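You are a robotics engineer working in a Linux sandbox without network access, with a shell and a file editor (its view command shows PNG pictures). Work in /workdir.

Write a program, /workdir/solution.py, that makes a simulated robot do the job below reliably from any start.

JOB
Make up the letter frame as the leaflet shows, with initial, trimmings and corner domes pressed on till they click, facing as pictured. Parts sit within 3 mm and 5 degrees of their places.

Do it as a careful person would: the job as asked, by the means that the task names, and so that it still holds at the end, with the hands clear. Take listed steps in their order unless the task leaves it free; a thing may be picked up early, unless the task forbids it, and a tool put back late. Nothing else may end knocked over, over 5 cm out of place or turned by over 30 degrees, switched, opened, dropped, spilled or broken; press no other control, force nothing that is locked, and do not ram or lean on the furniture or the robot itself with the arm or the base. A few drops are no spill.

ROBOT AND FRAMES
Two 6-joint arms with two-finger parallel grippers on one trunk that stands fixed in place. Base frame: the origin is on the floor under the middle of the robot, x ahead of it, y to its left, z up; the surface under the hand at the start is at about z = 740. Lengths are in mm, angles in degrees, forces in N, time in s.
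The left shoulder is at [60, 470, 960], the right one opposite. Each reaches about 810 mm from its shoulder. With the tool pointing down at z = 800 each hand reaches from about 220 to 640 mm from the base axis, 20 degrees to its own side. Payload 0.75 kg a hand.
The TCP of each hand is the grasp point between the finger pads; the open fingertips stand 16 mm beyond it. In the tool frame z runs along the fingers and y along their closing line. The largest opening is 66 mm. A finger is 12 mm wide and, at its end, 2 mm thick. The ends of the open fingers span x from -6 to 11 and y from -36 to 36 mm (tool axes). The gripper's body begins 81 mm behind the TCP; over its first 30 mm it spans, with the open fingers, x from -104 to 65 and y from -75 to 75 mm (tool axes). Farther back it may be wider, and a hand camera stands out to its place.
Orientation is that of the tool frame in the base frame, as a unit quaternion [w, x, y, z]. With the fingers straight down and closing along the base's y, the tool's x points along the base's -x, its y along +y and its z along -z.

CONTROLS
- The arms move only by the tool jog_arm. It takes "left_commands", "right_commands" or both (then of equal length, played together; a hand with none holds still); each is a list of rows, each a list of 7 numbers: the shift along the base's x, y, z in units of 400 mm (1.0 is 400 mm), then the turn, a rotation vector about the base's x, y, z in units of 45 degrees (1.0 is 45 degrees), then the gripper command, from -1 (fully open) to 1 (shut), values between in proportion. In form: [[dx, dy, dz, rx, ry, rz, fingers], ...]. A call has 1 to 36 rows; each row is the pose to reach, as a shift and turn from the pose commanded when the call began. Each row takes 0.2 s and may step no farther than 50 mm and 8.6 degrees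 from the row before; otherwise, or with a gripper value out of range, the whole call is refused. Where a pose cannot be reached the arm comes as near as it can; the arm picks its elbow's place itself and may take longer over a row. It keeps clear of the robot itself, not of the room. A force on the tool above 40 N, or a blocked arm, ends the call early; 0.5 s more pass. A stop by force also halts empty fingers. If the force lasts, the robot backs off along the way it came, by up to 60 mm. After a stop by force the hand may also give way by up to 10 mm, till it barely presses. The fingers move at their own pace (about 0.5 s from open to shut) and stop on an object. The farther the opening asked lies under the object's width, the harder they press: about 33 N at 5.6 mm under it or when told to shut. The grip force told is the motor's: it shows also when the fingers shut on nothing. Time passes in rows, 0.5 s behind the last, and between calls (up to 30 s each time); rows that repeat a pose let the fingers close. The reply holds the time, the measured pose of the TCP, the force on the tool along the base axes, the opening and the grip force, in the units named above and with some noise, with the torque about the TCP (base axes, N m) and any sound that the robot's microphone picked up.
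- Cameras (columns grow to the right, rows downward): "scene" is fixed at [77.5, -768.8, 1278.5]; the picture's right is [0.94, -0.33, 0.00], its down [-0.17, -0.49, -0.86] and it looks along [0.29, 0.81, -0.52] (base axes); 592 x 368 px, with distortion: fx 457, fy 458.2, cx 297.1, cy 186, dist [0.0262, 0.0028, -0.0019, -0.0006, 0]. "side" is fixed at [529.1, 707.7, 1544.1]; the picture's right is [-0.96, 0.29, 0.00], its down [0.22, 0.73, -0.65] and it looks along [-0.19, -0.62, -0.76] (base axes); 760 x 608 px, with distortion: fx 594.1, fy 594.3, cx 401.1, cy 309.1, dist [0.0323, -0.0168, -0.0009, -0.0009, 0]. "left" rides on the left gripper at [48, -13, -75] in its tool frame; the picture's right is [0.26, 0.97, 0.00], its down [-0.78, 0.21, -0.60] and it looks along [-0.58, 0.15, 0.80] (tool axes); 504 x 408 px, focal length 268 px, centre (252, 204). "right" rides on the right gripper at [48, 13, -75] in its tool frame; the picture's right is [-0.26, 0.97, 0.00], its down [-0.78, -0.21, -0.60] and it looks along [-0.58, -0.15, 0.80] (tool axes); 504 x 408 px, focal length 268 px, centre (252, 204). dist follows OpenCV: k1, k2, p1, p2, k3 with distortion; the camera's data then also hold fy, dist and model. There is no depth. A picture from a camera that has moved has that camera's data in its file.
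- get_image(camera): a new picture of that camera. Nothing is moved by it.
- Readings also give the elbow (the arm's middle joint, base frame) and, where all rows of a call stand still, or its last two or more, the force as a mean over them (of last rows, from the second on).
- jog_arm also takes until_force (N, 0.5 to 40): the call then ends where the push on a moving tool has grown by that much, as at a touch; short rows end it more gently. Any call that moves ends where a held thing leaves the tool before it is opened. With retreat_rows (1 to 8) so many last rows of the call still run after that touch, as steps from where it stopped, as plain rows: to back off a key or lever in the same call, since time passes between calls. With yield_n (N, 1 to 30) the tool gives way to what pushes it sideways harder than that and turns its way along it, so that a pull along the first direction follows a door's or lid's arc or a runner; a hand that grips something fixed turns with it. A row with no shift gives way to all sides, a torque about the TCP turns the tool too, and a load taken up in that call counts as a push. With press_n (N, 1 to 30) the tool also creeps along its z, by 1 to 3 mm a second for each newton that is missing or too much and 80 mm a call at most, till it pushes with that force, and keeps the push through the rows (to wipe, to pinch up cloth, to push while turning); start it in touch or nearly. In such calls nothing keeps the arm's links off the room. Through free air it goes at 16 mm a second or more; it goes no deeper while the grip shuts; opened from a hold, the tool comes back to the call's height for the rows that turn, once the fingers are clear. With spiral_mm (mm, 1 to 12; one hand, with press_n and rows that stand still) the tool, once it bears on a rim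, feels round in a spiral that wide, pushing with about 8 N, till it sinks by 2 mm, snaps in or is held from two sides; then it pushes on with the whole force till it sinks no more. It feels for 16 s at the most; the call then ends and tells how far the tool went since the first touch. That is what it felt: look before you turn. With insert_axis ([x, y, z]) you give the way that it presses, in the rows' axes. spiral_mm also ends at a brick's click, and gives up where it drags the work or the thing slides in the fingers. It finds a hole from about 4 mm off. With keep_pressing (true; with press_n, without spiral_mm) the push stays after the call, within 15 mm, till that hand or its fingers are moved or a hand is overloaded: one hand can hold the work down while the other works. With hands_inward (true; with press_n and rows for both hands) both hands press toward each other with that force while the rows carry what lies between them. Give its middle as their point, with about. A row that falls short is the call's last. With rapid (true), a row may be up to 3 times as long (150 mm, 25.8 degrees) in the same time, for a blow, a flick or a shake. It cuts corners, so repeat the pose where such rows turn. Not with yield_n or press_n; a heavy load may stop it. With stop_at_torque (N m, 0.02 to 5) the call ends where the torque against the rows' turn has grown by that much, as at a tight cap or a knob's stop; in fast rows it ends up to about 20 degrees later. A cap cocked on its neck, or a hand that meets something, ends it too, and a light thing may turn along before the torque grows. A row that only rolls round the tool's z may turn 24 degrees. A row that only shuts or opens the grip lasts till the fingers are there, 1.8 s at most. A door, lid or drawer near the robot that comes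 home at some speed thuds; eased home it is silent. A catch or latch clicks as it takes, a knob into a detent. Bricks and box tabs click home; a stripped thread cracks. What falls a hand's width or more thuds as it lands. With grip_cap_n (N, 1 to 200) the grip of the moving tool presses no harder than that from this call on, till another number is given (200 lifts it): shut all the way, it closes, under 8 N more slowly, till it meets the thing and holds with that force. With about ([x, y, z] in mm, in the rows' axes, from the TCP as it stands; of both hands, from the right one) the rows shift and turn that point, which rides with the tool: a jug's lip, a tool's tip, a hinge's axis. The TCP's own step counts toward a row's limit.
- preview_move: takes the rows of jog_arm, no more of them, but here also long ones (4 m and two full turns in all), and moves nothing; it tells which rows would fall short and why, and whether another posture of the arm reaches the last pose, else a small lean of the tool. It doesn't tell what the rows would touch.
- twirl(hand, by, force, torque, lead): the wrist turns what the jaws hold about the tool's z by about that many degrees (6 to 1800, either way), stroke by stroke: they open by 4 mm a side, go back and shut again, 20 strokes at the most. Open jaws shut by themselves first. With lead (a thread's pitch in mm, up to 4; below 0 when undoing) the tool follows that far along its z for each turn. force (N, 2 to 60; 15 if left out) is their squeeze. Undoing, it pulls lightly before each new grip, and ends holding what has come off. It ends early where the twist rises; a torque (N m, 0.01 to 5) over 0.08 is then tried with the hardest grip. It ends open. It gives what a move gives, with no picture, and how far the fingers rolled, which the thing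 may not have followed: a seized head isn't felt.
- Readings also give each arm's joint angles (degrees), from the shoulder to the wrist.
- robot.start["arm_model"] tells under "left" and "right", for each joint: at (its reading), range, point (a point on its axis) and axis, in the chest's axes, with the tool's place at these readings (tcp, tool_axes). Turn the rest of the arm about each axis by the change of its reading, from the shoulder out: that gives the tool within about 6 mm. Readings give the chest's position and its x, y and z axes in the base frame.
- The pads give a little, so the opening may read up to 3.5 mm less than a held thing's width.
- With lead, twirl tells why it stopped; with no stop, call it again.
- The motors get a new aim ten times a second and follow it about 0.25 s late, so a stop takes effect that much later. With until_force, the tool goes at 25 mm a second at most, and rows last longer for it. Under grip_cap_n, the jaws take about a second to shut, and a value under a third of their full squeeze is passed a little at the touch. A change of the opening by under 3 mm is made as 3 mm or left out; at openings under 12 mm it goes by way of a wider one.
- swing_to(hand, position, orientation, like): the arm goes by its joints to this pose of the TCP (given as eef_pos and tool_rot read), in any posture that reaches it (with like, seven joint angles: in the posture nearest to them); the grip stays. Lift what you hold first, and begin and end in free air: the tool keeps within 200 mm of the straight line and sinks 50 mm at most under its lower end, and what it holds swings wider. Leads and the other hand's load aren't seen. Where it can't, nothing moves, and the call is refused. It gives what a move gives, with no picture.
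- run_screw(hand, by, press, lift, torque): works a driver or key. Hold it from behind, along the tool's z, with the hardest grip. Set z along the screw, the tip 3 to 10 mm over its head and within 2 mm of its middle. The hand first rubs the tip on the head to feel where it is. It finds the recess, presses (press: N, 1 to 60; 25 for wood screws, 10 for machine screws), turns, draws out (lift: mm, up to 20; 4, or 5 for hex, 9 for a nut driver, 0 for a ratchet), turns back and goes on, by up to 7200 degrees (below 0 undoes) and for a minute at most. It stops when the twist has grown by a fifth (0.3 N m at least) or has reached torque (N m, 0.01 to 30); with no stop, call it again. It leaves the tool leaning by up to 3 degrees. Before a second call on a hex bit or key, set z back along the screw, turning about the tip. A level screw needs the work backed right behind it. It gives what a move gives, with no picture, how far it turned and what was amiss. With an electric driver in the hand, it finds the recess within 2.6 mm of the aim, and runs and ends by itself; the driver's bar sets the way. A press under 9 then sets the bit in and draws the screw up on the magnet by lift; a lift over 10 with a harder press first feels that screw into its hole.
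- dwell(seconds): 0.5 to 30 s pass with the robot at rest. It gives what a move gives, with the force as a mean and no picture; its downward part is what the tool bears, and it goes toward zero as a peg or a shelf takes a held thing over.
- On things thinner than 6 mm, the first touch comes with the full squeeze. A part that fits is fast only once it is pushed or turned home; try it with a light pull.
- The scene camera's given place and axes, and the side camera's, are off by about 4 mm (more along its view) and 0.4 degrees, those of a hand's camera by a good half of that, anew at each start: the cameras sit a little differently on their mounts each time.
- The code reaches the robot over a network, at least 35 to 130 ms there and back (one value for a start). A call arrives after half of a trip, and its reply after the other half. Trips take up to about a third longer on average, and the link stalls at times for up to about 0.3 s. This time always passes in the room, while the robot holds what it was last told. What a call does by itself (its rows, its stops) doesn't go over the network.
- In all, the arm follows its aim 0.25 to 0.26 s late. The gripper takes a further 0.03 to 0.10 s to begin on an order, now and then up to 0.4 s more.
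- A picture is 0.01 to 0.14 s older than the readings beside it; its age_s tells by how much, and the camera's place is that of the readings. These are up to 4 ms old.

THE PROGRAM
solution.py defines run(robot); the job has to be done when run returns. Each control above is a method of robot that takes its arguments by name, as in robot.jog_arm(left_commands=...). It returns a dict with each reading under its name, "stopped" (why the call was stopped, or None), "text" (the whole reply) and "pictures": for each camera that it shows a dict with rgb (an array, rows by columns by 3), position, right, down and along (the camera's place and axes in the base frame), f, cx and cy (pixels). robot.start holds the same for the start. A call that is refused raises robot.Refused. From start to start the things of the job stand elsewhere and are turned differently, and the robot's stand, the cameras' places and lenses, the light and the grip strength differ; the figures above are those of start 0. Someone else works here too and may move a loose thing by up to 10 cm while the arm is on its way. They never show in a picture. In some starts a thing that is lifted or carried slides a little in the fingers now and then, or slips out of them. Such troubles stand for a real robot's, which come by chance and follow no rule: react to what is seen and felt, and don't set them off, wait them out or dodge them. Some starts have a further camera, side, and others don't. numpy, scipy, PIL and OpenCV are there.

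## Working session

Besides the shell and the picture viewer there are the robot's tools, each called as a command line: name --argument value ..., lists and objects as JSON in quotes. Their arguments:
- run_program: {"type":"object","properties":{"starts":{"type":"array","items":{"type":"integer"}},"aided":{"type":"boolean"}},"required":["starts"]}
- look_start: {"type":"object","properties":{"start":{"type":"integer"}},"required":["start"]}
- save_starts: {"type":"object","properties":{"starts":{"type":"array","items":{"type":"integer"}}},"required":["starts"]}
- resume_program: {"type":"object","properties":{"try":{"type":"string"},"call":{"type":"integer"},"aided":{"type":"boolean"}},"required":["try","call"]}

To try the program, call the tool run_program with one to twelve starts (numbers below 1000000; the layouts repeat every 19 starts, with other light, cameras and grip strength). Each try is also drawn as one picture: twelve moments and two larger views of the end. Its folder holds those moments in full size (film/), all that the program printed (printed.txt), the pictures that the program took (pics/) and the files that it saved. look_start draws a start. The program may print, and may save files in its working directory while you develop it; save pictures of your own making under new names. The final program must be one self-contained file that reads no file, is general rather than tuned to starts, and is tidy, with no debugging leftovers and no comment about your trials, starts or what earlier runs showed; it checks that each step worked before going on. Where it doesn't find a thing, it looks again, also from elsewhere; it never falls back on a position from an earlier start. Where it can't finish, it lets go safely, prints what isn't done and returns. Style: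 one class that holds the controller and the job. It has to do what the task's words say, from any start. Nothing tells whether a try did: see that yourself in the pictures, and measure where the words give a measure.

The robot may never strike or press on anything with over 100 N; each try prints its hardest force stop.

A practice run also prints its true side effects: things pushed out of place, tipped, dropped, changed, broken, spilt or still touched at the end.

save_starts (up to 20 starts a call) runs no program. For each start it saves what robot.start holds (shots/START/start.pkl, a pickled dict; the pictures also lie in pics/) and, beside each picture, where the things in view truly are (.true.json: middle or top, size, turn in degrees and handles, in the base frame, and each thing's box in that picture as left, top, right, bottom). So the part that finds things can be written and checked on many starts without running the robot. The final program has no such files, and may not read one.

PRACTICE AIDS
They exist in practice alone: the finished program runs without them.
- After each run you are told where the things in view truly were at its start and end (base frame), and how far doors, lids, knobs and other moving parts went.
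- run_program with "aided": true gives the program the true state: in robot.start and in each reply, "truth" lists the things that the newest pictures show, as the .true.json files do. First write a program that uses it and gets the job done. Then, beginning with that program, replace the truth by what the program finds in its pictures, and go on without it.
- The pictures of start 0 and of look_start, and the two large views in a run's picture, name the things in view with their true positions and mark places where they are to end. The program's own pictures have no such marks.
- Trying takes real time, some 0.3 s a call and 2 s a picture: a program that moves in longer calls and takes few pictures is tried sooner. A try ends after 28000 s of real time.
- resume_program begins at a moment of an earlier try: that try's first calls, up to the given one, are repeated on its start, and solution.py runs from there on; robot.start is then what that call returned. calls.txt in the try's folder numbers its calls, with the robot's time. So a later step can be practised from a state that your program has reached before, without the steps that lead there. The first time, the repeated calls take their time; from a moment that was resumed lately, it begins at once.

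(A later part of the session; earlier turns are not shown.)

```bash
cd /workdir; cat src/c_vision.py
```

```text
# ---------------------------------------------------------------- pictures

def make_view(picture, pose=None, mount=None, opening=None):
    """A picture with its camera; for a hand camera, also where the fingers hide the scene."""
    if pose is None:
        pose = shift(*picture['position'])
        pose[:3, :3] = np.array([picture[axis] for axis in ('right', 'down', 'along')]).T
    light = cv2.GaussianBlur(np.float32(picture['rgb'] / 255) ** 2.2, (0, 0), .6)
    view = Record(light=light, image=255 * light ** (1 / 2.2), pose=pose, focal=picture['f'],
                  centre=np.array([picture['cx'], picture['cy']]) - .5,
                  clear=np.zeros(light.shape[:2], np.uint8))
    view.clear[2:-2, 2:-2] = 1
    if mount is not None:
        mounted = Record(**{**vars(view), 'pose': mount})
        for piece, side in product(FINGER_IN_VIEW, (1, -1)):
            hull = cv2.convexHull(np.int32(project(mounted, (piece + [0, opening / 2, 0]) * [1, side, 1]).round()))
            cv2.fillConvexPoly(view.clear, hull, 0)
            cv2.polylines(view.clear, [hull], True, 0, 5)
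    return view


def project(view, points):
    local = (points - view.pose[..., None, :3, 3]) @ view.pose[..., :3, :3]
    return local[..., :2] / np.maximum(local[..., 2:], 2) * view.focal + view.centre


def on_plane(view, pixels, height):
    rays = np.c_[(pixels - view.centre) / view.focal, np.ones(len(pixels))] @ view.pose[:3, :3].T
    return view.pose[:3, 3] + rays * (height - view.pose[2, 3]) / np.minimum(rays[:, 2:], -1e-3)


def sample(image, pixels):
    pixels = np.float32(pixels)
    if pixels.size == 0:
        return np.zeros(pixels.shape[:-1] + image.shape[2:], image.dtype)
    values = cv2.remap(image, pixels[None] if pixels.ndim == 2 else pixels, None, cv2.INTER_LINEAR)
    return values[0] if pixels.ndim == 2 else values


def overhead(view, corner, cells, pitch):
    """The picture laid on a level plane, rows along x and columns along y, and what shows of it."""
    grid = np.moveaxis(np.mgrid[:cells[0], :cells[1], :1][..., 0], 0, -1) * pitch + corner
    pixels = project(view, grid)
    return sample(view.image, pixels), sample(view.clear, pixels) > 0


def greenness(image):
    """Hardly changed by shade, or by warm or cool light."""
    return np.log(image + 4) @ [-1, 2, -1]


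def board_in(view):
    """Pose of the green patch that is most like the board in size, and how far off that size is."""
    corner, pitch = np.array([200, -450, BOARD_TOP]), 3.
    image, shown = overhead(view, corner, (200, 300), pitch)
    green = cv2.morphologyEx(np.uint8((greenness(image) > .4) & shown), cv2.MORPH_OPEN, np.ones((3, 3)))
    best = (np.inf, None)
    for outline in cv2.findContours(green, cv2.RETR_EXTERNAL, cv2.CHAIN_APPROX_NONE)[0]:
        middle, size, angle = cv2.minAreaRect(outline[:, 0, ::-1].astype(np.float32))
        misfit = abs(np.sort(size)[::-1] * pitch / BOARD_SIZE - 1).sum()
        misfit += abs(cv2.contourArea(outline) * pitch ** 2 / np.prod(BOARD_SIZE) - 1)
        if misfit < best[0]:
            x, y = corner[:2] + np.array(middle) * pitch
            best = (misfit, flat(x, y, BOARD_TOP, wrapped(angle, 90) - 90))
    return best


def peg_spots(view):
    """Middles of the small wooden spots that lie wholly on green."""
    red = np.log((view.image[..., 0] + 4) / (view.image[..., 1] + 4))
    around = (cv2.medianBlur(np.uint8(np.clip(128 + 200 * red, 0, 255)), 31) - 128.) / 200
    green = greenness(view.image) > .35
    _, labels, boxes, _ = cv2.connectedComponentsWithStats(np.uint8(red - around > .17))
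    spots = []
    for label, (x, y, width, height, area) in enumerate(boxes):
        box = np.s_[y - 3:y + height + 3, x - 3:x + width + 3]
        if not (10 < area < 500 and area > .4 * width * height and min(x, y) >= 3
                and view.clear[box].all()):
            continue
        spot = np.uint8(labels[box] == label)
        near, inner, outer = (cv2.dilate(spot, np.ones((size, size))) for size in (3, 5, 7))
        ring = outer > inner
        low, high = np.median(red[box][ring]), np.percentile(red[box][spot > 0], 70)
        if green[box][ring].mean() > .95 and red[box][ring].max() < low + .6 * (high - low):
            weight = np.clip(((red[box] - low) / (high - low) - .2) / .6, 0, 1) * near
            spots.append((np.mgrid[box] * weight).sum((1, 2))[::-1] / weight.sum())
    return np.array(spots).reshape(-1, 2)


def match_pegs(view, board, doubt):
    """Pairs the spots with the pegs by their pattern; gives peg numbers and pixels."""
    pixels = peg_spots(view)
    seen = on_plane(view, pixels, board[2, 3] + 4)[:, :2] @ [1, 1j]
    known = moved(board, PEGS)[:, :2] @ [1, 1j]
    pairs = np.argwhere(abs(seen[:, None] - known) < doubt)
    best, numbers, good = 0, np.zeros(len(seen), int), np.zeros(len(seen), bool)
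    for (i, a), (j, b) in product(pairs, pairs):
        scale = (known[a] - known[b]) / (seen[i] - seen[j]) if i < j else 0
        if abs(scale - 1) < .3:
            gaps = abs((known[a] + scale * (seen - seen[i]))[:, None] - known)
            score = np.maximum(0, 1 - gaps.min(1) / 8).sum()
            if score > best:
                best, numbers, good = score, gaps.argmin(1), gaps.min(1) < 8
    return numbers[good], pixels[good]


def outlines(view, shape, pose):
    """Closed loops of model points that together bound a shape's silhouette."""
    hulls = [cv2.convexHull(np.float32(project(view, moved(pose, solid))), returnPoints=False)[:, 0]
             for solid in shape.solids]
    return [solid[hull] for solid, hull in zip(shape.solids, hulls)] + shape.sheets


def silhouette(view, shape, pose):
    mask = np.zeros_like(view.clear)
    for loop in outlines(view, shape, pose):
        cv2.fillPoly(mask, [np.int32(16 * project(view, moved(pose, loop)))], 1, shift=4)
    return mask


def contour(view, shape, pose):
    """Model points where the picture should have an edge, and the edges' normals there."""
    if shape.edges is not None:
        shown = sample(view.clear, project(view, moved(pose, shape.edges[:, :3]))) > 0
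        return np.hsplit(shape.edges[shown], [3])
    mask, bounds, result = silhouette(view, shape, pose), outlines(view, shape, pose), []
    for number, loop in enumerate(bounds + shape.marks + outlines(view, shape_of(shape.tops), pose)):
        loop = np.vstack([loop, loop[0]])
        way = np.r_[0, np.cumsum(norm(np.diff(loop, axis=0), axis=1))]
        stations = np.linspace(0, way[-1], int(way[-1]) + 2)
        points = np.stack([np.interp(stations, way, column) for column in loop.T], -1)
        tangents = np.diff(project(view, moved(pose, points)), axis=0)
        normals = tangents[:, ::-1] * [1, -1] / (norm(tangents, axis=1, keepdims=True) + 1e-9)
        points = np.stack([np.interp(stations[1:] - stations[1] / 2, way, column) for column in loop.T], -1)
        pixels = project(view, moved(pose, points))
        inner = sample(mask, pixels + 1.8 * normals) & sample(mask, pixels - 1.8 * normals)
        shown = (sample(view.clear, pixels) > 0) & ((inner == 0) | (number >= len(bounds)))
        result.append(np.c_[points, normals][shown])
    return np.hsplit(np.vstack(result), [3])


def colour_change(ratios):
    """Size of a relative change, in which hue counts for more than shade."""
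    shade = ratios.mean(-1)
    return np.hypot(shade, 3 * norm(ratios - shade[..., None], axis=-1))


def edges_across(view, pixels, normals, reach):
    """Places and weights of the changes of colour along the normals through some pixels."""
    offsets = np.arange(-reach - 1, reach + 1.1, .5)
    line = pixels[:, None] + normals[:, None] * offsets[:, None]
    beside = .8 * normals[:, None, ::-1] * [1, -1]
    profile = sample(view.light, line + beside) + sample(view.light, line - beside)
    change = profile[:, 2:] - profile[:, :-2]
    strength = colour_change(change / (profile.mean(1, keepdims=True) + .01))
    contrast = colour_change(change / (profile[:, 2:] + profile[:, :-2] + .02))
    before, here, after = strength[:, :-2], strength[:, 1:-1], strength[:, 2:]
    peak = (here >= before) & (here > after) & (sample(view.clear, line)[:, 2:-2] > 0)
    places = offsets[2:-2] + peak * .25 * (after - before) / (2 * here - before - after + 1e-9)
    return places, peak * (contrast ** 2 / (contrast ** 2 + .1 ** 2))[:, 1:-1]


def traced(view, twin, shape, pose):
    """The shape with the very edges that two pictures from one place both show on it, to follow it by."""
    shades = np.log(view.image + 10)
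    slopes = np.stack([cv2.Sobel(shades, -1, 1, 0), cv2.Sobel(shades, -1, 0, 1)], -1)
    slopes = np.take_along_axis(slopes, norm(slopes, axis=-1).argmax(-1)[..., None, None], 2)[:, :, 0]
    edges = cv2.Canny(*np.int16(100 * np.moveaxis(slopes, -1, 0)), 20, 35, L2gradient=True)
    rows, columns = np.nonzero(edges * view.clear * cv2.dilate(silhouette(view, shape, pose), np.ones((5, 5))))
    normals = slopes[rows, columns] / norm(slopes[rows, columns], axis=1, keepdims=True)
    pixels = np.c_[columns, rows]
    places, weights = edges_across(twin, pixels, normals, 2)
    weights = weights * (abs(places) < 1)
    pixels = pixels + normals * ((places * weights).sum(1) / (weights.sum(1) + 1e-6))[:, None]
    camera = inverse(pose) @ view.pose
    rays = np.c_[(pixels - view.centre) / view.focal, np.ones(len(pixels))] @ camera[:3, :3].T
    depths = []
    for piece in shape.solids + shape.sheets:
        planes = ConvexHull(np.vstack([piece, piece - [0, 0, .5]])).equations
        rates = rays @ planes[:, :3].T
        crossings = -(planes @ camera[:, 3]) / (rates + 1e-9)
        entry, leaving = np.where(rates < 0, crossings, 0).max(1), np.where(rates > 0, crossings, 1e4).min(1)
        depths.append(np.minimum(entry, (entry + leaving) / 2) + 1e4 * np.maximum(np.ceil(entry - leaving), 0))
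    points = camera[:3, 3] + rays * (np.min(depths, 0) % 1e4)[:, None]
    return Record(**{**vars(shape), 'dotted': False, 'edges': np.c_[points, normals][weights.sum(1) > .5]})


def without_dots(view, pose):
    """The view with the small bright dots taken off a thing that lies at this pose."""
    size = int(4.5 * view.focal / max(norm((view.pose - pose)[:3, 3]), 50)) | 1
    disc = cv2.getStructuringElement(cv2.MORPH_ELLIPSE, (size, size))
    return Record(**{**vars(view), 'light': cv2.morphologyEx(view.light, cv2.MORPH_OPEN, disc)})


def fit_outline(views, shape, pose, spread, frame=None, blurs=(4, 3, 2, 1.3, .9, .7)):
    """Moves a shape onto the edges in some pictures; gives its pose and the share of its outline found.

    The spread tells how far it may shift and turn along the axes of a frame, or along its own.
    """
    frame = pose if frame is None else frame
    views = [without_dots(view, pose) for view in views] if shape.dotted else views
    relative, step, spread = inverse(frame) @ pose, np.zeros(6), np.array(spread, float)
    for blur in blurs:
        poses, found = np.array([frame @ screw(step + probe) @ relative for probe in .1 * np.eye(7, 6, -1)]), []
        for view in views:
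            points, normals = contour(view, shape, poses[0])
            if len(points) < 12:
                return pose, 0.
            pixels = project(view, moved(poses, points))
            found.append((((pixels[1:] - pixels[0]) * normals).sum(-1).T / .1 * spread,
                          *edges_across(view, pixels[0], normals, np.ceil(2.5 * blur))))
        rates, places, weights = map(np.vstack, zip(*found))
        change = np.zeros(6)
        for _ in range(3):
            likely = weights * np.exp(-.5 * ((places - (rates @ change)[:, None]) / blur) ** 2)
            trust = 3 / (1 + len(rates) / 100) / (likely.sum(1) + .15)
            change = np.linalg.solve(rates.T * (trust * likely.sum(1)) @ rates + np.eye(6),
                                     rates.T @ (trust * (likely * places).sum(1)) - step / spread)
        step = step + change * spread
    return frame @ screw(step) @ relative, likely.max(1).mean()


def fingertips_in(views, mount):
    """Pixels of both open fingertips, from pictures in which only the dark fingers stay the same."""
    still = np.percentile([view.light[..., 1] for view in views], 80, 0)
    mounted, pixels = Record(**{**vars(views[0]), 'pose': mount}), []
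    for side, tip in zip((1, -1), OPEN_TIPS):
        blade = shape_of([finger_points(FULL_OPENING, side)[:-12]])
        guess = project(mounted, tip[None])[0]
        mounted.clear = cv2.circle(np.zeros_like(mounted.clear), np.int32(guess), 30, 1, -1)
        bright = np.median(still[mounted.clear > silhouette(mounted, blade, np.eye(4))])
        mounted.light = np.float32(np.clip(still / bright, .3, .75))[..., None].repeat(3, -1)
        pose, score = fit_outline([mounted], blade, np.eye(4), [9, 9, .01, .01, .01, .01], shift(*tip),
                                  (6, 4, 3, 2, 2, 1.3, .9, .7))
        pixels.append(project(mounted, moved(pose, tip[None]))[0] if score > .5 else guess)
    return np.array(pixels)


def tints_of(image, green):
    """Red and blue against green, and brightness, each set against the board's colour."""
    return (np.log(image + 4) - np.log(green + 4)) @ np.array([[1, 0, 0], [-1, -1, 1], [0, 1, 0]])


def balanced(tints, shown):
    """Takes out a picture's own exposure and cast, going by the board, table and tray in it."""
    gaps = (tints[shown][::7, None] - BACKGROUNDS).reshape(-1, 3)
    gaps = gaps[norm(gaps * [1, 1, .12], axis=1) < .07]
    return tints - np.median(gaps, 0) if len(gaps) > 50 else tints


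def likeness(tints, kind):
    return np.exp(-.5 * (((tints - kind.tint) / kind.leeway) ** 2).sum(-1))


def mosaic(views, corner, cells, pitch, aside=0):
    """Tints of the table from above, each cell from the view that stands most nearly so far aside of it."""
    best, tints = np.zeros(cells), np.full((*cells, 3), 9.)
    grid = np.moveaxis(np.mgrid[:cells[0], :cells[1]], 0, -1) * pitch + corner
    for view in views:
        image, shown = overhead(view, np.r_[corner, BOARD_TOP + 6], cells, pitch)
        height = view.pose[2, 3] - BOARD_TOP
        quality = shown * height / (height ** 2 + (norm(grid - view.pose[:2, 3], axis=-1) - aside) ** 2)
        tints[quality > best] = balanced(tints_of(image, view.green), shown)[quality > best]
        best = np.maximum(best, quality)
    return Record(tints=tints, corner=corner, pitch=pitch, grid=grid, free=np.zeros(cells, np.float32))


def paint(chart, corner, pitch, shape, pose, value=None):
    """Draws a shape from above on a chart of the table, with a value or else with its height."""
    pieces = [moved(pose, piece) for piece in shape.solids + shape.sheets]
    for number in np.argsort([piece[:, 2].max() for piece in pieces]):
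        cells = np.int32(16 * (pieces[number][:, 1::-1] - corner[::-1]) / pitch)
        outline = cv2.convexHull(cells) if number < len(shape.solids) else cells
        cv2.fillPoly(chart, [outline], pieces[number][:, 2].max() if value is None else value, shift=4)


def best_match(chart, kind, prior=1.):
    """Where a patch of a kind's colour and outline stands out most: its score, x, y and yaw."""
    like = np.float32(np.minimum(1.4 * likeness(chart.tints, kind), 1)) * chart.free
    half, best = int((kind.size / 2 + 12) / chart.pitch), (-1, 0, 0, 0)
    all_round = kind.grips and kind.grips[0][2] is ALL_ROUND
    for yaw in [0] if all_round else np.arange(0, kind.period, min(20, 600 / kind.size)):
        inside = np.zeros((2 * half + 1,) * 2, np.uint8)
        paint(inside, np.full(2, -half * chart.pitch), chart.pitch, kind.shape, turn(2, yaw), 1)
        distance = cv2.distanceTransform(1 - inside, cv2.DIST_L2, 3) * chart.pitch
        ring = (distance > 3) & (distance < 10)
        scores = cv2.filter2D(like, -1, inside / inside.sum() - ring / ring.sum(), borderType=cv2.BORDER_CONSTANT)
        scores = scores * prior
        cell = np.unravel_index(scores.argmax(), scores.shape)
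        best = max(best, (scores[cell], *(chart.corner + chart.pitch * np.array(cell)), yaw))
    return best


def strike_out(chart, part):
    """Takes a known part off a chart; of a large one only its own colour, since others may lie on it."""
    taken = np.zeros_like(chart.free)
    paint(taken, chart.corner, chart.pitch, part.kind.shape, part.pose, 1)
    if part.done and part.kind.size > 60:
        taken *= cv2.morphologyEx(np.float32(likeness(chart.tints, part.kind) > .1), cv2.MORPH_OPEN, np.ones((3, 3)))
        chart.free *= 1 - cv2.dilate(taken, np.ones((3, 3)))
    else:
        chart.free *= 1 - cv2.dilate(taken, np.ones((5, 5)))


def read_letter(view, kind, pose):
    """Shifts and turns a bead's pose so that it lies under its letter; also gives a score up to 1."""
    rows, columns = np.mgrid[-44:45, -44:45] / 4
    face = np.stack([columns, -rows, np.full_like(rows, BEAD_TOP)], -1)
    shades = np.log(sample(view.image, project(view, moved(pose, face))).sum(-1) + 10)
    ink = cv2.morphologyEx(shades, cv2.MORPH_BLACKHAT, cv2.getStructuringElement(cv2.MORPH_ELLIPSE, (13, 13)))
    best = (-1, 0, 0, 0)
    for yaw in range(360):
        warp = cv2.getRotationMatrix2D((10, 11), yaw, 2) + [[0, 0, 16], [0, 0, 15]]
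        template = cv2.warpAffine(LETTERS[kind.letter], warp, (53, 53))
        _, match, _, (column, row) = cv2.minMaxLoc(cv2.matchTemplate(ink, template, cv2.TM_CCOEFF_NORMED))
        best = max(best, (match, (column - 18) / 4, (18 - row) / 4, yaw))
    match, u, v, yaw = best
    return pose @ flat(u, v, 0, yaw), 3 * match - 2


def best_fit(views, shape, starts, *arguments):
    return max((fit_outline(views, shape, start, *arguments) for start in starts), key=lambda fit: fit[1])


def locate(view, kind, pose, leeway):
    """Sharpens where a level part lies, by its letter or its outline; also gives a score up to 1."""
    if kind.letter:
        return read_letter(view, kind, pose)
    return best_fit([view], kind.shape, NEARBY @ pose, [leeway, leeway, .01, .01, .01, 4 if kind.period else .01])


def follow(view, shape, pose, spread, frame):
    """Finds a traced shape again after it may have slid or turned; also gives a score up to 1."""
    moves = [step * axis for axis in np.diag(spread) if axis.max() > 1 for step in (-3, -2, -1, 1, 2, 3)]
    starts = [frame @ screw(move) @ inverse(frame) @ pose for move in [np.zeros(6)] + moves]
    return best_fit([view], shape, starts, spread, frame, (2, 1.3, .9, .7))


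def measure(view, kind, pose):
    """Fits a level part whose place is known roughly and whose facing may be unknown."""
    yaws = np.arange(0, 360, 18 if kind.period and not kind.letter else 360)
    starts = pose @ (turn(2, yaws) if kind.size < 150 else shift(np.arange(-50, 51, 10)))

    def fitted(start):
        found, score = fit_outline([view], kind.shape, start, [5, 5, 1, .3, .3, 12])
        return flat(*found[:2, 3], start[2, 3], yaw_of(found)), score

    fits = sorted(map(fitted, starts), key=lambda fit: -fit[1])
    fits += [fitted(start) for found, _ in fits[:3] for start in shift([3, -3, 0, 0], [0, 0, 3, -3]) @ found]
    pose, score = max(fits, key=lambda fit: fit[1])
    return read_letter(view, kind, pose) if kind.letter else (pose, score)


def measure_askew(views, kind, pose):
    """Fits a part that may lie at any slope to several pictures, starting from its best level pose."""
    middle = shift(z=kind.corners[:, 2].max() / 2)
    slopes = (20, 40, 65, 90, 125, 180) if kind.size < 60 else (6, 14)
    tips = [np.eye(4)] + [turn(2, way) @ turn(0, slope) @ turn(2, -way)
                          for slope, way in product(slopes, range(0, 360, 45))]
    ray = (views[0].pose - pose)[:3, 3]
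    starts = [shift(*lift * ray / ray[2]) @ pose @ middle @ tip @ inverse(middle) for tip in tips for lift in (0, 7)]
    if kind.size > 150:
        starts += [pose @ shift(along, across, 4) @ middle @ turn(0, roll) @ inverse(middle)
                   for along, across, roll in product(range(-45, 46, 9), (-5, 5), (-90, -40, 0, 40, 90))]
    spread = [5, 5, 5] + [min(15, 500 / kind.size)] * 3
    rough = sorted((fit_outline(views, kind.shape, start, spread, start @ middle, (4, 3, 2)) for start in starts),
                   key=lambda fit: -fit[1])
    return best_fit(views, kind.shape, [found for found, _ in rough[:8]], spread)
```

```bash
cd /workdir; cat src/d_motion.py; cat t131.py; cat replay.py; cat resume3.py; cat src/dev.py src/e19.py; cat x_one.py x_few.py
```

```text
class FrameMaker:
    """Drives both arms, keeps track of the parts and does the job."""

    TRIES = 12    # picks for one step

    def __init__(self, robot):
        self.robot = robot
        self.now = robot.start
        self.errors = {hand: np.zeros(30) for hand in HANDS}
        self.aim = {hand: self.readings(hand) for hand in HANDS}
        self.drag = {hand: np.zeros(6) for hand in HANDS}
        self.opening = {hand: FULL_OPENING for hand in HANDS}
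        self.green = {hand: None for hand in HANDS}
        self.open_view = {}
        self.active = None
        self.board = flat(500, 0, BOARD_TOP, -90)
        self.tray = self.riser = None
        self.right_limit = -np.inf
        self.sightings = []
        self.fingertips = {}
        self.parts = [Record(kind=KINDS[name], pose=None, done=False, suspect=name == 'card', askew=False,
                             regrips=0, bad_grips=[]) for name, *_ in STEPS]
        self.doubts = []
        self.surveys = 0
        self.held = None
        self.clicked = False

    # ------------------------------------------------------------ moving the arms

    def readings(self, hand):
        """The joint angles, sharpened with the reading of the tool's pose."""
        joints = np.array(self.now[f'{hand}_joint angles'])[[0, 1, 3, 4, 5, 6]] * JOINT_SIGNS[hand]
        read = shift(*self.now[f'{hand}_eef_pos'])
        read[:3, :3] = Rotation.from_quat(np.roll(self.now[f'{hand}_tool_rot'], -1)).as_matrix()
        pose, rates = forward(hand, joints), jacobian(hand, joints)
        rows = np.vstack([np.radians(rates[:3]) / .07, rates[3:] / .08, np.eye(6) / .05])
        gaps = np.r_[(read - pose)[:3, 3] / .07, rotation_between(pose, read) / .08, np.zeros(6)]
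        return joints + np.linalg.lstsq(rows, gaps, rcond=None)[0]

    def tool(self, hand, joints=None):
        """Where the tool truly is now, or would be at these readings."""
        joints = self.readings(hand) if joints is None else joints
        return forward(hand, joints + joint_error(hand, joints, self.errors[hand]))

    def joints_for(self, hand, pose):
        """The readings at which the tool truly has this pose."""
        joints, errors = backward(hand, pose), self.errors[hand]
        return joints - joint_error(hand, joints - joint_error(hand, joints, errors), errors)

    def note(self, reply):
        self.now = reply
        heard = ' '.join(line for line in reply['text'].splitlines() if line.startswith('heard'))
        self.clicked = 'snap' in heard or 'click' in heard or (self.clicked and 'pop' not in heard)

    def swing(self, hand, joints):
        """Sets the command outright; rows can only move it from where it stands."""
        pose = forward(hand, joints)
        quaternion = np.roll(Rotation.from_matrix(pose[:3, :3]).as_quat(), 1)
        like = np.insert(joints * JOINT_SIGNS[hand], 2, 0)
        self.note(self.robot.swing_to(hand=hand, position=pose[:3, 3].tolist(),
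                                      orientation=quaternion.tolist(), like=like.tolist()))
        self.aim[hand] = np.array(joints, float)

    def play(self, hand, path, opening=None, **options):
        """Commands the joints along a path; raises if the robot stops on the way."""
        if opening is not None:
            self.opening[hand] = float(np.clip(opening, 0, FULL_OPENING))
        steps, last = [], self.aim[hand]
        for joints in np.minimum(path, JOINT_CEILING):
            before, after = forward(hand, last), forward(hand, joints)
            count = int(max(norm((after - before)[:3, 3]) / 40, norm(rotation_between(before, after)) / 7,
                            abs(joints - last).max() / 7)) + 1
            steps.extend(np.linspace(last, joints, count + 1)[1:])
            last = joints
        for first in range(0, len(steps), 36):
            chunk = np.array(steps[first:first + 36])
            origin, poses = forward(hand, self.aim[hand]), forward(hand, chunk)
            rows = np.c_[(poses - origin)[:, :3, 3] / 400, rotation_between(origin, poses) / 45,
                         np.full(len(chunk), 1 - 2 * self.opening[hand] / FULL_OPENING)]
            self.note(self.robot.jog_arm(**{f'{hand}_commands': rows.tolist()}, **options))
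            self.aim[hand] = chunk[-1]
            if self.now['stopped']:
                self.aim[hand] = self.readings(hand)
                raise InterruptedError(f"the {hand} arm was stopped: {self.now['stopped']}")

    def set_fingers(self, hand, opening, **options):
        self.play(hand, [self.aim[hand]] * 6, opening, **options)

    def floor_for_travel(self, points):
        """Least height for a travelling hand: over the table, the robot's stand and the next kit."""
        stand = np.clip(2 * (215 - points[..., 0]), 0, 65)
        neighbour = np.clip(2 * (self.right_limit + 25 - points[..., 1]), 0, 50)
        return self.board[2, 3] + CARRY_HEIGHT + np.maximum(stand, neighbour)

    def past_leaflet(self, points):
        """How far points lie beyond a plane in front of the leaflet, which leans back."""
        return points[..., 0] - self.board[0, 3] - 115 - .47 * (points[..., 2] - self.board[2, 3] + 8)

    def travel(self, hand, pose, opening=None):
        """Goes by the joints to a pose in free air, lifted and drawn back wherever it must be."""
        if self.active not in (None, hand):
            self.park(self.active)
        self.active = hand
        start, end = self.readings(hand), self.joints_for(hand, pose)
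        path = np.linspace(start, end, int(abs(end - start).max() / 3.5) + 2)
        points = hand_points(hand, FULL_OPENING)
        if self.held and self.held.hand == hand:
            points = np.vstack([points, moved(self.held.pose, self.held.part.kind.corners)])
        for _ in range(3):
            world = moved(self.tool(hand, path), points)
            detour = np.c_[-np.maximum(self.past_leaflet(world).max(1), 0), np.zeros(len(path)),
                           np.maximum((self.floor_for_travel(world) - world[..., 2]).max(1), 0)]
            path[:, :3] = arm_joints(hand, joint_frames(hand, path)[4][:, :3, 3] + detour)
        path = np.vstack([path, end, end])
        self.play(hand, path + play_of_joints(hand, path)[0], opening)
        middle, width = play_of_joints(hand, end)
        if (abs(self.readings(hand) - end) > width + 1).any():
            self.swing(hand, end + middle)

    def glide(self, hand, pose, step=15, opening=None):
        """Goes straight to a pose nearby, leading each joint by its friction."""
        start, joints = self.tool(hand), self.readings(hand)
        offset, rotation = (pose - start)[:3, 3], rotation_between(start, pose)
        count = int(max(norm(offset) / step, norm(rotation) / 5)) + 1
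        path = []
        for share in np.arange(1, count + 1) / count:
            between = screw(np.r_[0, 0, 0, rotation * share]) @ start
            between[:3, 3] = start[:3, 3] + offset * share
            target = self.joints_for(hand, between)
            self.drag[hand] = np.clip((target - joints) * count / .1, -1, 1)
            middle, width = play_of_joints(hand, target)
            lead = middle + self.drag[hand] * width
            path += [target + lead] if path else [joints + lead, target + lead]
            joints = target
        self.play(hand, path + path[-1:], opening)

    def rise(self, hand, height, step=8):
        self.glide(hand, shift(z=height) @ self.tool(hand), step)

    def nudge(self, hand, step):
        """Turns joints by a small step, first taking up the friction of those that reverse."""
        drag, width = np.sign(step), play_of_joints(hand, self.aim[hand])[1]
        self.play(hand, [self.aim[hand] + step + (drag - self.drag[hand]) * width] * 2)
        self.drag[hand] = drag

    def settle(self, hand, point, goal, tolerance, headroom=0):
        """Brings a tool point to a goal or, with headroom, on to the shoulder's arc above it."""
        start = self.aim[hand]
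        for tries in range(16):
            rates = np.radians(jacobian(hand, self.readings(hand), point)[:3, :3])
            level = rates - np.outer(rates[:, 1], rates[2] / rates[2, 1])
            gap = goal - spot_of(self.tool(hand), point)
            aside = norm(gap - rates[:, 1] * gap[2] / rates[2, 1])
            slack = 1 + tries / 8
            there = aside < slack * tolerance and (headroom or abs(gap[2]) < slack * .7)
            if there or abs(self.aim[hand] - start).max() > 4:
                break
            step = np.clip(np.linalg.solve(rates, gap), -2, 2)
            step[norm(level * step, axis=0) < .6 * tolerance] = 0
            climb = gap[2] - rates[2, 2] * step[2]
            if headroom:
                climb = climb + headroom + 1.5 if -climb < headroom else 0
            step[1] = climb / rates[2, 1] if abs(climb) > .5 else 0
            self.nudge(hand, np.r_[.85 * step, 0, 0, 0])

    def lower_onto(self, hand, pose, point):
        """Brings the tool down to a pose with one of its points exactly in place; the shoulder goes last."""
        goal = spot_of(pose, point)
        outward = (goal - SHOULDER[hand])[:2]
        self.glide(hand, shift(z=9) @ pose, 8)
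        self.glide(hand, shift(*1.5 * outward / norm(outward), 5) @ pose, 4)
        self.settle(hand, point, goal, .4, headroom=2)
        rate = np.radians(jacobian(hand, self.readings(hand), point)[2, 1])
        self.nudge(hand, np.array([0, (goal - spot_of(self.tool(hand), point))[2] / rate, 0, 0, 0, 0]))

    def lean_out(self, hand, joints, point, shoulder):
        """Joints that keep a tool point in place with less of the shoulder, by tilting the tool, if there are any."""
        wanted = self.tool(hand, joints)

        def gaps(others):
            pose = self.tool(hand, np.insert(others, 1, shoulder))
            return np.r_[spot_of(pose - wanted, point), .03 * rotation_between(wanted, pose)]

        lowest = np.array([-np.inf, 0, -np.inf, 5, -np.inf])
        fit = least_squares(gaps, np.maximum(np.delete(joints, 1), lowest + 1), bounds=(lowest, np.inf))
        return np.insert(fit.x, 1, shoulder) if norm(fit.fun) < (.15 if self.held else .35) else None

    def bear_down(self, hand, point, forces, floor, pivots=(), depth=0):
        """Pushes a tool point straight down with each force in turn, following what gives way.

        A force is given with the height that the point must have come under before it is used.
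        If it sticks after sinking by a depth, the tool sways about each pivot in turn, for a second hole
        to find its peg. Ends at a click or at the floor, eases off, and gives the height that was reached.
        """
        rest, top = self.aim[hand], spot_of(self.tool(hand), point)[2]
        rates = jacobian(hand, self.readings(hand), point)
        down = np.degrees(np.linalg.solve(rates, [0, 0, -1, 0, 0, 0]))
        lead = (np.clip(down / .02, -1, 1) - self.drag[hand]) * play_of_joints(hand, rest)[1]

        def command(force):
            nonlocal rest
            sunk = max(top - height, 0)
            joints, load = rest + down * sunk + lead * min(sunk / 3, 1), -force * rates[2] / STIFFNESS
            if force > 0 and (joints + load)[1] > JOINT_CEILING[1]:
                leaning = self.lean_out(hand, joints, point, JOINT_CEILING[1] - load[1])
                if leaning is None:
                    return command(force - 1)
                rest, joints = rest + leaning - joints, leaning
            return joints + load

        def push(force):
            nonlocal height
            moving = True
            while moving and not self.clicked and height > floor and self.now[f'{hand}_ft_force'][2] < 35:
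                self.play(hand, [command(force)] * 2)
                before, height = height, spot_of(self.tool(hand), point)[2]
                moving = before - height > .6

        height = top
        for force, entry in forces:
            if height < entry:
                push(force)
        for pivot, angle in product(pivots, (2, -2, 3.5, -3.5)):
            if floor + 2.5 < height < top - depth + .5 and not self.clicked:
                spin = np.linalg.solve(jacobian(hand, self.readings(hand), pivot), [0, 0, 0, 0, 0, 1])
                self.play(hand, command(6) + np.outer(angle * np.sin(np.linspace(0, np.pi, 14)), spin))
                height = spot_of(self.tool(hand), point)[2]
                push(6)
                self.trace('swayed', angle, height - floor)
        self.play(hand, [command(0), command(-4)])
        return height

    def park(self, hand):
        self.travel(hand, shift(290, 400 * SIDE[hand], 900) @ pointing(-10 * SIDE[hand], 0))
        self.active = None

    def look(self, hand):
        """A picture from the hand's camera, taken once the arm has come to rest."""
        for _ in range(8):
            before = self.readings(hand)
            self.note(self.robot.dwell(seconds=.5))
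            if abs(self.readings(hand) - before).max() < .15:
                break
        picture = self.robot.get_image(camera=hand)['pictures'][hand]
        mount = camera_mount(hand, self.errors[hand])
        view = make_view(picture, self.tool(hand) @ mount, mount, self.now[f'{hand}_gripper_width'])
        view.green = self.green[hand]
        return view

    # ------------------------------------------------------------ calibration

    def find_board(self):
        """Finds the board roughly, with a fixed camera or else from above with a hand."""
        found = []
        for camera in self.robot.start['pictures']:
            if camera not in HANDS:
                found.append(board_in(make_view(self.robot.get_image(camera=camera)['pictures'][camera])))
        for hand, x in product(HANDS, (440, 360, 500)):
            if found and min(misfit for misfit, _ in found) < .3:
                break
            self.travel(hand, shift(x, 100 * SIDE[hand], 950) @ pointing(-45 * SIDE[hand], 0))
            found.append(board_in(self.look(hand)))
            self.park(hand)
        misfit, board = min(found, key=lambda pair: pair[0])
        if misfit > 1:
            raise RuntimeError('the board was not found')
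        self.board = board

    def calibration_poses(self, hand, view):
        """Poses that show many pegs, each as unlike those before it as can be; the highest first."""
        x, y, z, heading, tilt = np.array(list(product(
            range(-150, 31, 45), range(-60, 151, 42), (55, 100), range(-180, 180, 20), (0, 20, 40)))).T
        middle = self.board[:3, 3]
        poses = shift(middle[0] + x, middle[1] + y * SIDE[hand], middle[2] + z) @ pointing(heading, tilt)
        joints = backward(hand, poses)
        world = moved(poses, hand_points(hand, FULL_OPENING))
        free = (self.past_leaflet(world).max(1) < -20) & (world[..., 2] > self.floor_for_travel(world)).all(1)
        cameras = Record(**{**vars(view), 'pose': poses @ CAMERA_MOUNT[hand]})
        pegs = moved(self.board, PEGS)
        rays = cameras.pose[:, None, :3, 3] - pegs
        shown = sample(cv2.erode(view.clear, np.ones((15, 15))), project(cameras, pegs)) > 0
        shown = (shown & (rays[..., 2] > .42 * norm(rays, axis=-1))).sum(1)
        usable = free & (strain(joints) < 2) & (shown >= 7)
        poses, joints = poses[usable], joints[usable] * [2, 2, 1, .7, 1, .7]
        chosen = np.argmax((shown + z / 20 - tilt / 10)[usable])
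        distance = np.full(len(poses), np.inf)
        while distance[chosen] > 0:
            yield poses[chosen]
            distance = np.minimum(distance, norm(joints - joints[chosen], axis=1))
            chosen = distance.argmax()

    def calibrate(self, hand):
        """Learns an arm's joint errors and its camera's mount from pictures of the pegs."""
        self.open_view[hand], good, greens, views = self.look(hand), 0, [], []
        for tries, pose in enumerate(self.calibration_poses(hand, self.open_view[hand])):
            if good >= 12 or tries >= 26:
                break
            self.travel(hand, pose)
            view = self.look(hand)
            views.append(view)
            numbers, pixels = match_pegs(view, self.board, 60 if good < 3 else 25)
            if len(set(numbers)) >= (5 if good else 7):
                self.sightings.append(Record(hand=hand, joints=self.readings(hand), numbers=numbers,
                                             pixels=pixels, focal=view.focal, centre=view.centre))
                self.adjust_calibration()
                good = sum(seen.hand == hand for seen in self.sightings)
                felt = project(view, moved(self.board, np.vstack([circle(30, 0), circle(60, 0)])))
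                greens.extend(sample(view.image, felt)[sample(view.clear, felt) > 0])
        if good < 6:
            raise RuntimeError(f'the {hand} camera does not make out the pegs')
        self.green[hand] = np.median(greens, 0)
        for _ in range(2):
            self.fingertips[hand] = Record(pixels=fingertips_in(views, camera_mount(hand, self.errors[hand])),
                                           focal=view.focal, centre=view.centre)
            self.adjust_calibration()

    def adjust_calibration(self):
        """Fits both arms and the board to all sightings; drops one that doesn't agree."""
        x, y, z = self.board[:3, 3]
        start = np.r_[self.errors['left'], self.errors['right'], x, y, z, yaw_of(self.board)]

        def misses(values):
            pegs, result = moved(flat(*values[60:]), PEGS), {}
            for hand, errors in zip(HANDS, values[:60].reshape(2, 30)):
                own = [index for index, seen in enumerate(self.sightings) if seen.hand == hand]
                joints = np.reshape([self.sightings[index].joints for index in own], (-1, 6))
                for index, pose in zip(own, camera_pose(hand, joints, errors)):
                    seen = self.sightings[index]
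                    result[index] = project(Record(pose=pose, **vars(seen)), pegs[seen.numbers]) - seen.pixels
            return [result[index].ravel() for index in sorted(result)]

        def residuals(values, softness):
            miss = np.concatenate(misses(values)) / .35
            errors = dict(zip(HANDS, values[:60].reshape(2, 30)))
            tips = [project(Record(pose=camera_mount(hand, errors[hand]), **vars(seen)), OPEN_TIPS) - seen.pixels
                    for hand, seen in self.fingertips.items()]
            return np.r_[miss / (1 + softness * miss ** 2) ** .25, np.ravel(tips) / .25,
                         values[:60] / np.tile(ERROR_SPREAD, 2), (values[62] - BOARD_TOP) / .3]

        values = least_squares(residuals, start, args=(0,), max_nfev=6).x
        values = least_squares(residuals, values, args=(.25,), max_nfev=12).x
        misfits = [np.percentile(abs(miss), 70) for miss in misses(values)]
        if max(misfits) > 2.5:
            del self.sightings[int(np.argmax(misfits))]
            values = least_squares(residuals, start, args=(.25,)).x if self.sightings else start
        self.errors = dict(zip(HANDS, values[:60].reshape(2, 30)))
        self.board = flat(*values[60:])

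    def prepare(self):
        for hand in HANDS:
            pose = shift(290, 400 * SIDE[hand], 940) @ pointing(-10 * SIDE[hand], 0)
            self.swing(hand, backward(hand, pose))
        self.find_board()
        for hand in HANDS:
            self.calibrate(hand)

from dv import *
def rl(r):
    D=pickle.load(open(f'runs/{r}/replay.pkl','rb')); return D,{l['n']:l for l in D['log']}
if __name__=='__main__':
  ims=[]
  for r,step,sets in (('046_start383',6,[(736,740,745),(776,780,784),(816,820,824)]),('046_start384',7,[(744,747,751),(787,790,794),(825,828,832)])):
    D,L=rl(r); name,*pl=STEPS[step]; kind=KINDS[name]; goal=D['board']@flat(*pl)
    for ns in sets:
        V=[view(D,L[n]) for n in ns]
        b=FrameMaker.__new__(FrameMaker); b.board=D['board']; b.tray=D['log'][0]['tray']; b.riser=None; b.right_limit=-400; b.doubts=[]; b.parts=[]
        part=Record(kind=kind,pose=goal); p0,s0=b.find_near(V[0],part)
        pose,ag=measure_askew(V,kind,p0); st,up=best_fit(V,kind.shape,NEARBY@p0,[3,3,1.5,1,1,6])
        rel=inverse(goal)@pose
        print(r,ns,'level',round(s0,2),(inverse(goal)@p0)[:3,3],'askew',round(ag,2),rel[:3,3],'slope',round(slope_of(pose)),'yaw',round(yaw_of(rel)),'lowest',moved(rel,kind.corners)[:,2].min().round(1),'upright',round(up,2),[round(fit_outline([v],kind.shape,pose,[2,2,2,3,3,3])[1],2) for v in V])
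        if ns is sets[0] or ns is sets[1]: ims+=[draw(v,kind.shape,pose,90,2.8) for v in V]
  cv2.imwrite('v.png',mont(ims,6))
# replay.py RUN : rebuilds the calibration of a final-build run from its pictures, writes log.pkl
import sys,glob,json,pickle
exec(open('lib.py').read())
from PIL import Image
d=glob.glob('runs/'+sys.argv[1])[0]
P=[]
for f in sorted(glob.glob(d+'/pics/*.png'),key=lambda f:int(f.split('/')[-1].split('_')[0])):
    n,c=f.split('/')[-1][:-4].split('_'); j=json.load(open(f[:-4]+'.json')); j.update(n=int(n),cam=c,file=f); P.append(j)
def pic(j): return {**j,'rgb':np.array(Image.open(j['file']).convert('RGB'))}
def q_of(j):
    T=shift(*j['position']); T[:3,:3]=Rotation.from_matrix(np.array([j[a] for a in('right','down','along')]).T).as_matrix()
    return backward(j['cam'],T@inverse(CAMERA_MOUNT[j['cam']]))
Q=[j for j in P if j['n']>0]
class R:
    start={'pictures':{j['cam']:0 for j in P if j['n']==0}}
    def get_image(s,camera):
        j=[j for j in Q if j['cam']==camera][0]; Q.remove(j); return {'pictures':{camera:pic(j)}}
class M(FrameMaker):
    q={h:np.zeros(6) for h in HANDS}
    def readings(s,h): return s.q[h]
    def swing(s,*a): pass
    def travel(s,h,*a): s.active=h
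    def look(s,h=None):
        j=Q.pop(0)
        if j['cam']!=h: print('hand differs',j['n'],h)
        h=j['cam']; s.q[h]=q_of(j); m=camera_mount(h,s.errors[h]); v=make_view(pic(j),s.tool(h)@m,m,66.); v.green=s.green[h]; s.last=j['n']; return v
b=M(R()); b.prepare(); print('calibrated at',b.last,b.board[:3,3],yaw_of(b.board),len(b.sightings)); b.survey(); print(b.last,b.tray[:3,3])
log=[dict(n=j['n'],file=j['file'],hand=j['cam'],q=q_of(j),err=b.errors[j['cam']],w=66.,green=b.green[j['cam']],focal=j['f'],board=b.board,tray=b.tray,riser=None,tag='',name='',held=None,
          parts=[(p.kind.name,p.pose,False) for p in b.parts]) for j in P if j['cam'] in HANDS and j['n']>0]
pickle.dump(dict(log=log,errors=b.errors,board=b.board),open(d+'/replay.pkl','wb'))
# resume3.py RUN:picture:first:last ... [extra.py]: resumes of final-build runs (after replay.py)
import sys,pickle,os,glob
exec(open('lib.py').read())
SS={}
for a in sys.argv[1:]:
    if a.endswith('.py'): continue
    r,n,k,k2=a.split(':'); n,k=int(n),int(k)
    D=pickle.load(open(f'runs/{r}/replay.pkl','rb')); l=[x for x in D['log'] if x['n']==n][0]
    N=sorted(int(f.split('/')[-1].split('_')[0]) for f in glob.glob(f'runs/{r}/pics/*.png') if '/000_' not in f)
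    C=[x.split() for x in open(f'runs/{r}/calls.txt') if 'get_image' in x]; assert len(C)==len(N),(len(C),len(N))
    c=C[N.index(n)]; L=lambda a: None if a is None else a.tolist()
    parts=[(a,L(D['board']@flat(*STEPS[i][1:]) if i<k else b),i<k) for i,(a,b,_) in enumerate(l['parts'])]
    for i in range(k,20):   # of twins, the one left over
        tw=[j for j in range(k) if STEPS[j][0]==STEPS[i][0]]
        if tw: print('twin',STEPS[i][0],l['parts'][i][1][:2,3],l['parts'][tw[0]][1][:2,3])
    SS[float(c[1])]=dict(errors={h:L(e) for h,e in D['errors'].items()},board=L(D['board']),tray=L(l['tray']),riser=None,parts=parts,
       green={x['hand']:L(x['green']) for x in D['log']},active=l['hand'],k=(k,int(k2)))
    print(r,'call',c[0],c[1])
code=open('resume2.py').read().split("code=f'''")[1].split("'''")[0]
code=eval("f'''"+code+"'''")
extra=open(sys.argv[-1]).read() if sys.argv[-1].endswith('.py') else 'def extra(b): pass\n'
open('src/e18.py','w').write(extra+code); os.system('./mk.sh e18.py')


# ---- development wrapper
import pickle, time, traceback
np.set_printoptions(precision=2,suppress=True,linewidth=220)
class Tap:
    def __init__(s,robot): s.r=robot; s.start=robot.start; s.Refused=robot.Refused; s.n=0; s.last=None
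    def __getattr__(s,k):
        def f(**kw):
            s.n+=1; r=getattr(s.r,k)(**kw); s.last=r
            if k!='get_image':
                for ln in r['text'].split('\n'):
                    if not ln.startswith(('left','right','chest','time_s','stops so')): OUT.append(f'   >> {s.n} {ln[:200]}')
            return r
        return f
OUT=[]
def fmt(v):
    if isinstance(v,(float,np.floating)): return f'{v:.2f}'
    if isinstance(v,(tuple,list)): return '('+' '.join(map(fmt,v))+')'
    if isinstance(v,np.ndarray): return '['+' '.join(f'{x:.1f}' for x in v.ravel())+']'
    return str(v)
class Dev(FrameMaker):
    TRIES=10
    def __init__(s,robot): s.log=[]; s.tag=''; s.truth=None; s.pushes=None; super().__init__(Tap(robot))
    def trace(s,*v): OUT.append(f'{s.robot.n} '+' '.join(map(fmt,v)))
    def look(s,hand):
        import sys
        v=super().look(hand); r=s.robot.last; s.truth=r.get('truth'); v.n=s.robot.n; f=sys._getframe(1); tag=f.f_code.co_name
        while f.f_code.co_name in ('look_at','close_view','<listcomp>'): f=f.f_back; tag=f.f_code.co_name
        s.log.append(dict(n=s.robot.n,tag=tag,name=s.tag,hand=hand,q=s.readings(hand),now={k:v for k,v in s.now.items() if k.startswith(hand)},err=s.errors[hand].copy(),board=s.board.copy(),w=s.now[hand+'_gripper_width'],truth=s.truth,green=s.green[hand],focal=v.focal,
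                          held=s.held and (s.held.part.kind.name,s.held.pose.copy()),parts=[(p.kind.name,None if p.pose is None else p.pose.copy(),p.done) for p in s.parts],tray=s.tray,riser=s.riser))
        return v
    inject=None; fails=0; allowed=2
    def play(s,hand,path,opening=None,**k):
        import sys
        if s.inject is not None and s.held and sys._getframe(2).f_code.co_name=='set_on_pegs' and sys._getframe(1).f_code.co_name=='travel':
            rng,s.inject=s.inject,None; P=(inverse(s.board)@s.tool(hand,path)@s.held.pose)[:,:2,3]; over=np.nonzero((abs(P)<[130,105]).all(1))[0]
            i=int(rng.choice(over if len(over) else len(path))); i=max(min(i,len(path)-3)-2,0)
            super().play(hand,path[:i+1]); super().play(hand,path[i:i+4],s.held.width+14); super().play(hand,[s.aim[hand]]*2); super().play(hand,[s.aim[hand]]*5,0)
            raise InterruptedError('injected drop')
        try: super().play(hand,path,opening,**k)
        finally:
            if s.pushes is not None: s.pushes.append((*(spot_of(s.tool(hand),s.pp)-s.p0),s.now[hand+'_ft_force'][2]))
    def bear_down(s,hand,point,forces,floor,*more):
        s.pp=point; s.p0=spot_of(s.tool(hand),point); s.pushes=[]
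        try: return super().bear_down(hand,point,forces,floor,*more)
        finally: s.trace('   push',' '.join(f'{p[2]:.1f}/{p[3]:.0f}' for p in s.pushes),'side',np.array(s.pushes[-1][:2])); s.pushes=None
    def tell(s,name):
        key=name.split()[-1]; s.trace('truth',[(np.array(x['centre']),x['yaw'],x['tilt']) for x in s.truth or [] if key in x['name'] and abs(x['centre'][1]-s.board[1,3])<160 and abs(x['centre'][0]-s.board[0,3])<140])
    def inspect(s,part):
        sus=part.suspect; r=super().inspect(part)
        if sus or part.askew or not r: s.tell(part.kind.name)
        return r
    def fit_part(s,name,place):
        s.tag=name; s.trace('=====',name,place[:2,3],'cpu',round(time.process_time()))
        try: super().fit_part(name,place)
        except Exception as e:
            s.trace('FAILED',e); print('FAILED',name,str(e)[:80]); s.fails+=1
            if not isinstance(e,RuntimeError): OUT.append(traceback.format_exc())
            if s.fails>s.allowed: raise
            if s.held: s.recover()
    def share_out(s,chart,sought):
        r=super().share_out(chart,sought); s.trace('survey',r,[(p.kind.name[:7],None if p.pose is None else np.r_[p.pose[:2,3],yaw_of(p.pose)].round()) for p in s.parts if not p.done]); return r
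    def closeups(s):
        s.tag='end'
        for u,v in ((0,-47),(-60,10),(60,0)): s.look_at(moved(s.board,circle(30,10,u,v)),150)
        s.look_at(moved(s.board,circle(100,10)),300); s.withdraw()
    def prepare(s):
        super().prepare()
        for h in HANDS:
            M=[project(Record(pose=camera_pose(h,x.joints,s.errors[h]),**vars(x)),moved(s.board,PEGS)[x.numbers])-x.pixels for x in s.sightings if x.hand==h]
            s.trace(h,len(M),'rms',float(np.sqrt((np.vstack(M)**2).mean())),s.errors[h][:12],s.errors[h][24:])
        s.trace('board',s.board[:3,3],yaw_of(s.board))
    def save(s):
        open('trace.txt','w').write('\n'.join(OUT)+'\n')
        pickle.dump(dict(log=s.log,errors=s.errors,board=s.board,sight=s.sightings,start=s.robot.start.get('truth')),open('log.pkl','wb'))
def run(robot):
    b=Dev(robot)
    try: b.do_job(); b.closeups()
    except Exception as e: OUT.append(traceback.format_exc()); print('CRASH',str(e)[:100])
    finally: b.save(); print('calls',b.robot.n,'pictures',len(b.log),'cpu',round(time.process_time()))
def extra(b): b.TRIES=1; b.allowed=5; b.closeups=lambda: None
def extra(b): b.TRIES=3
```

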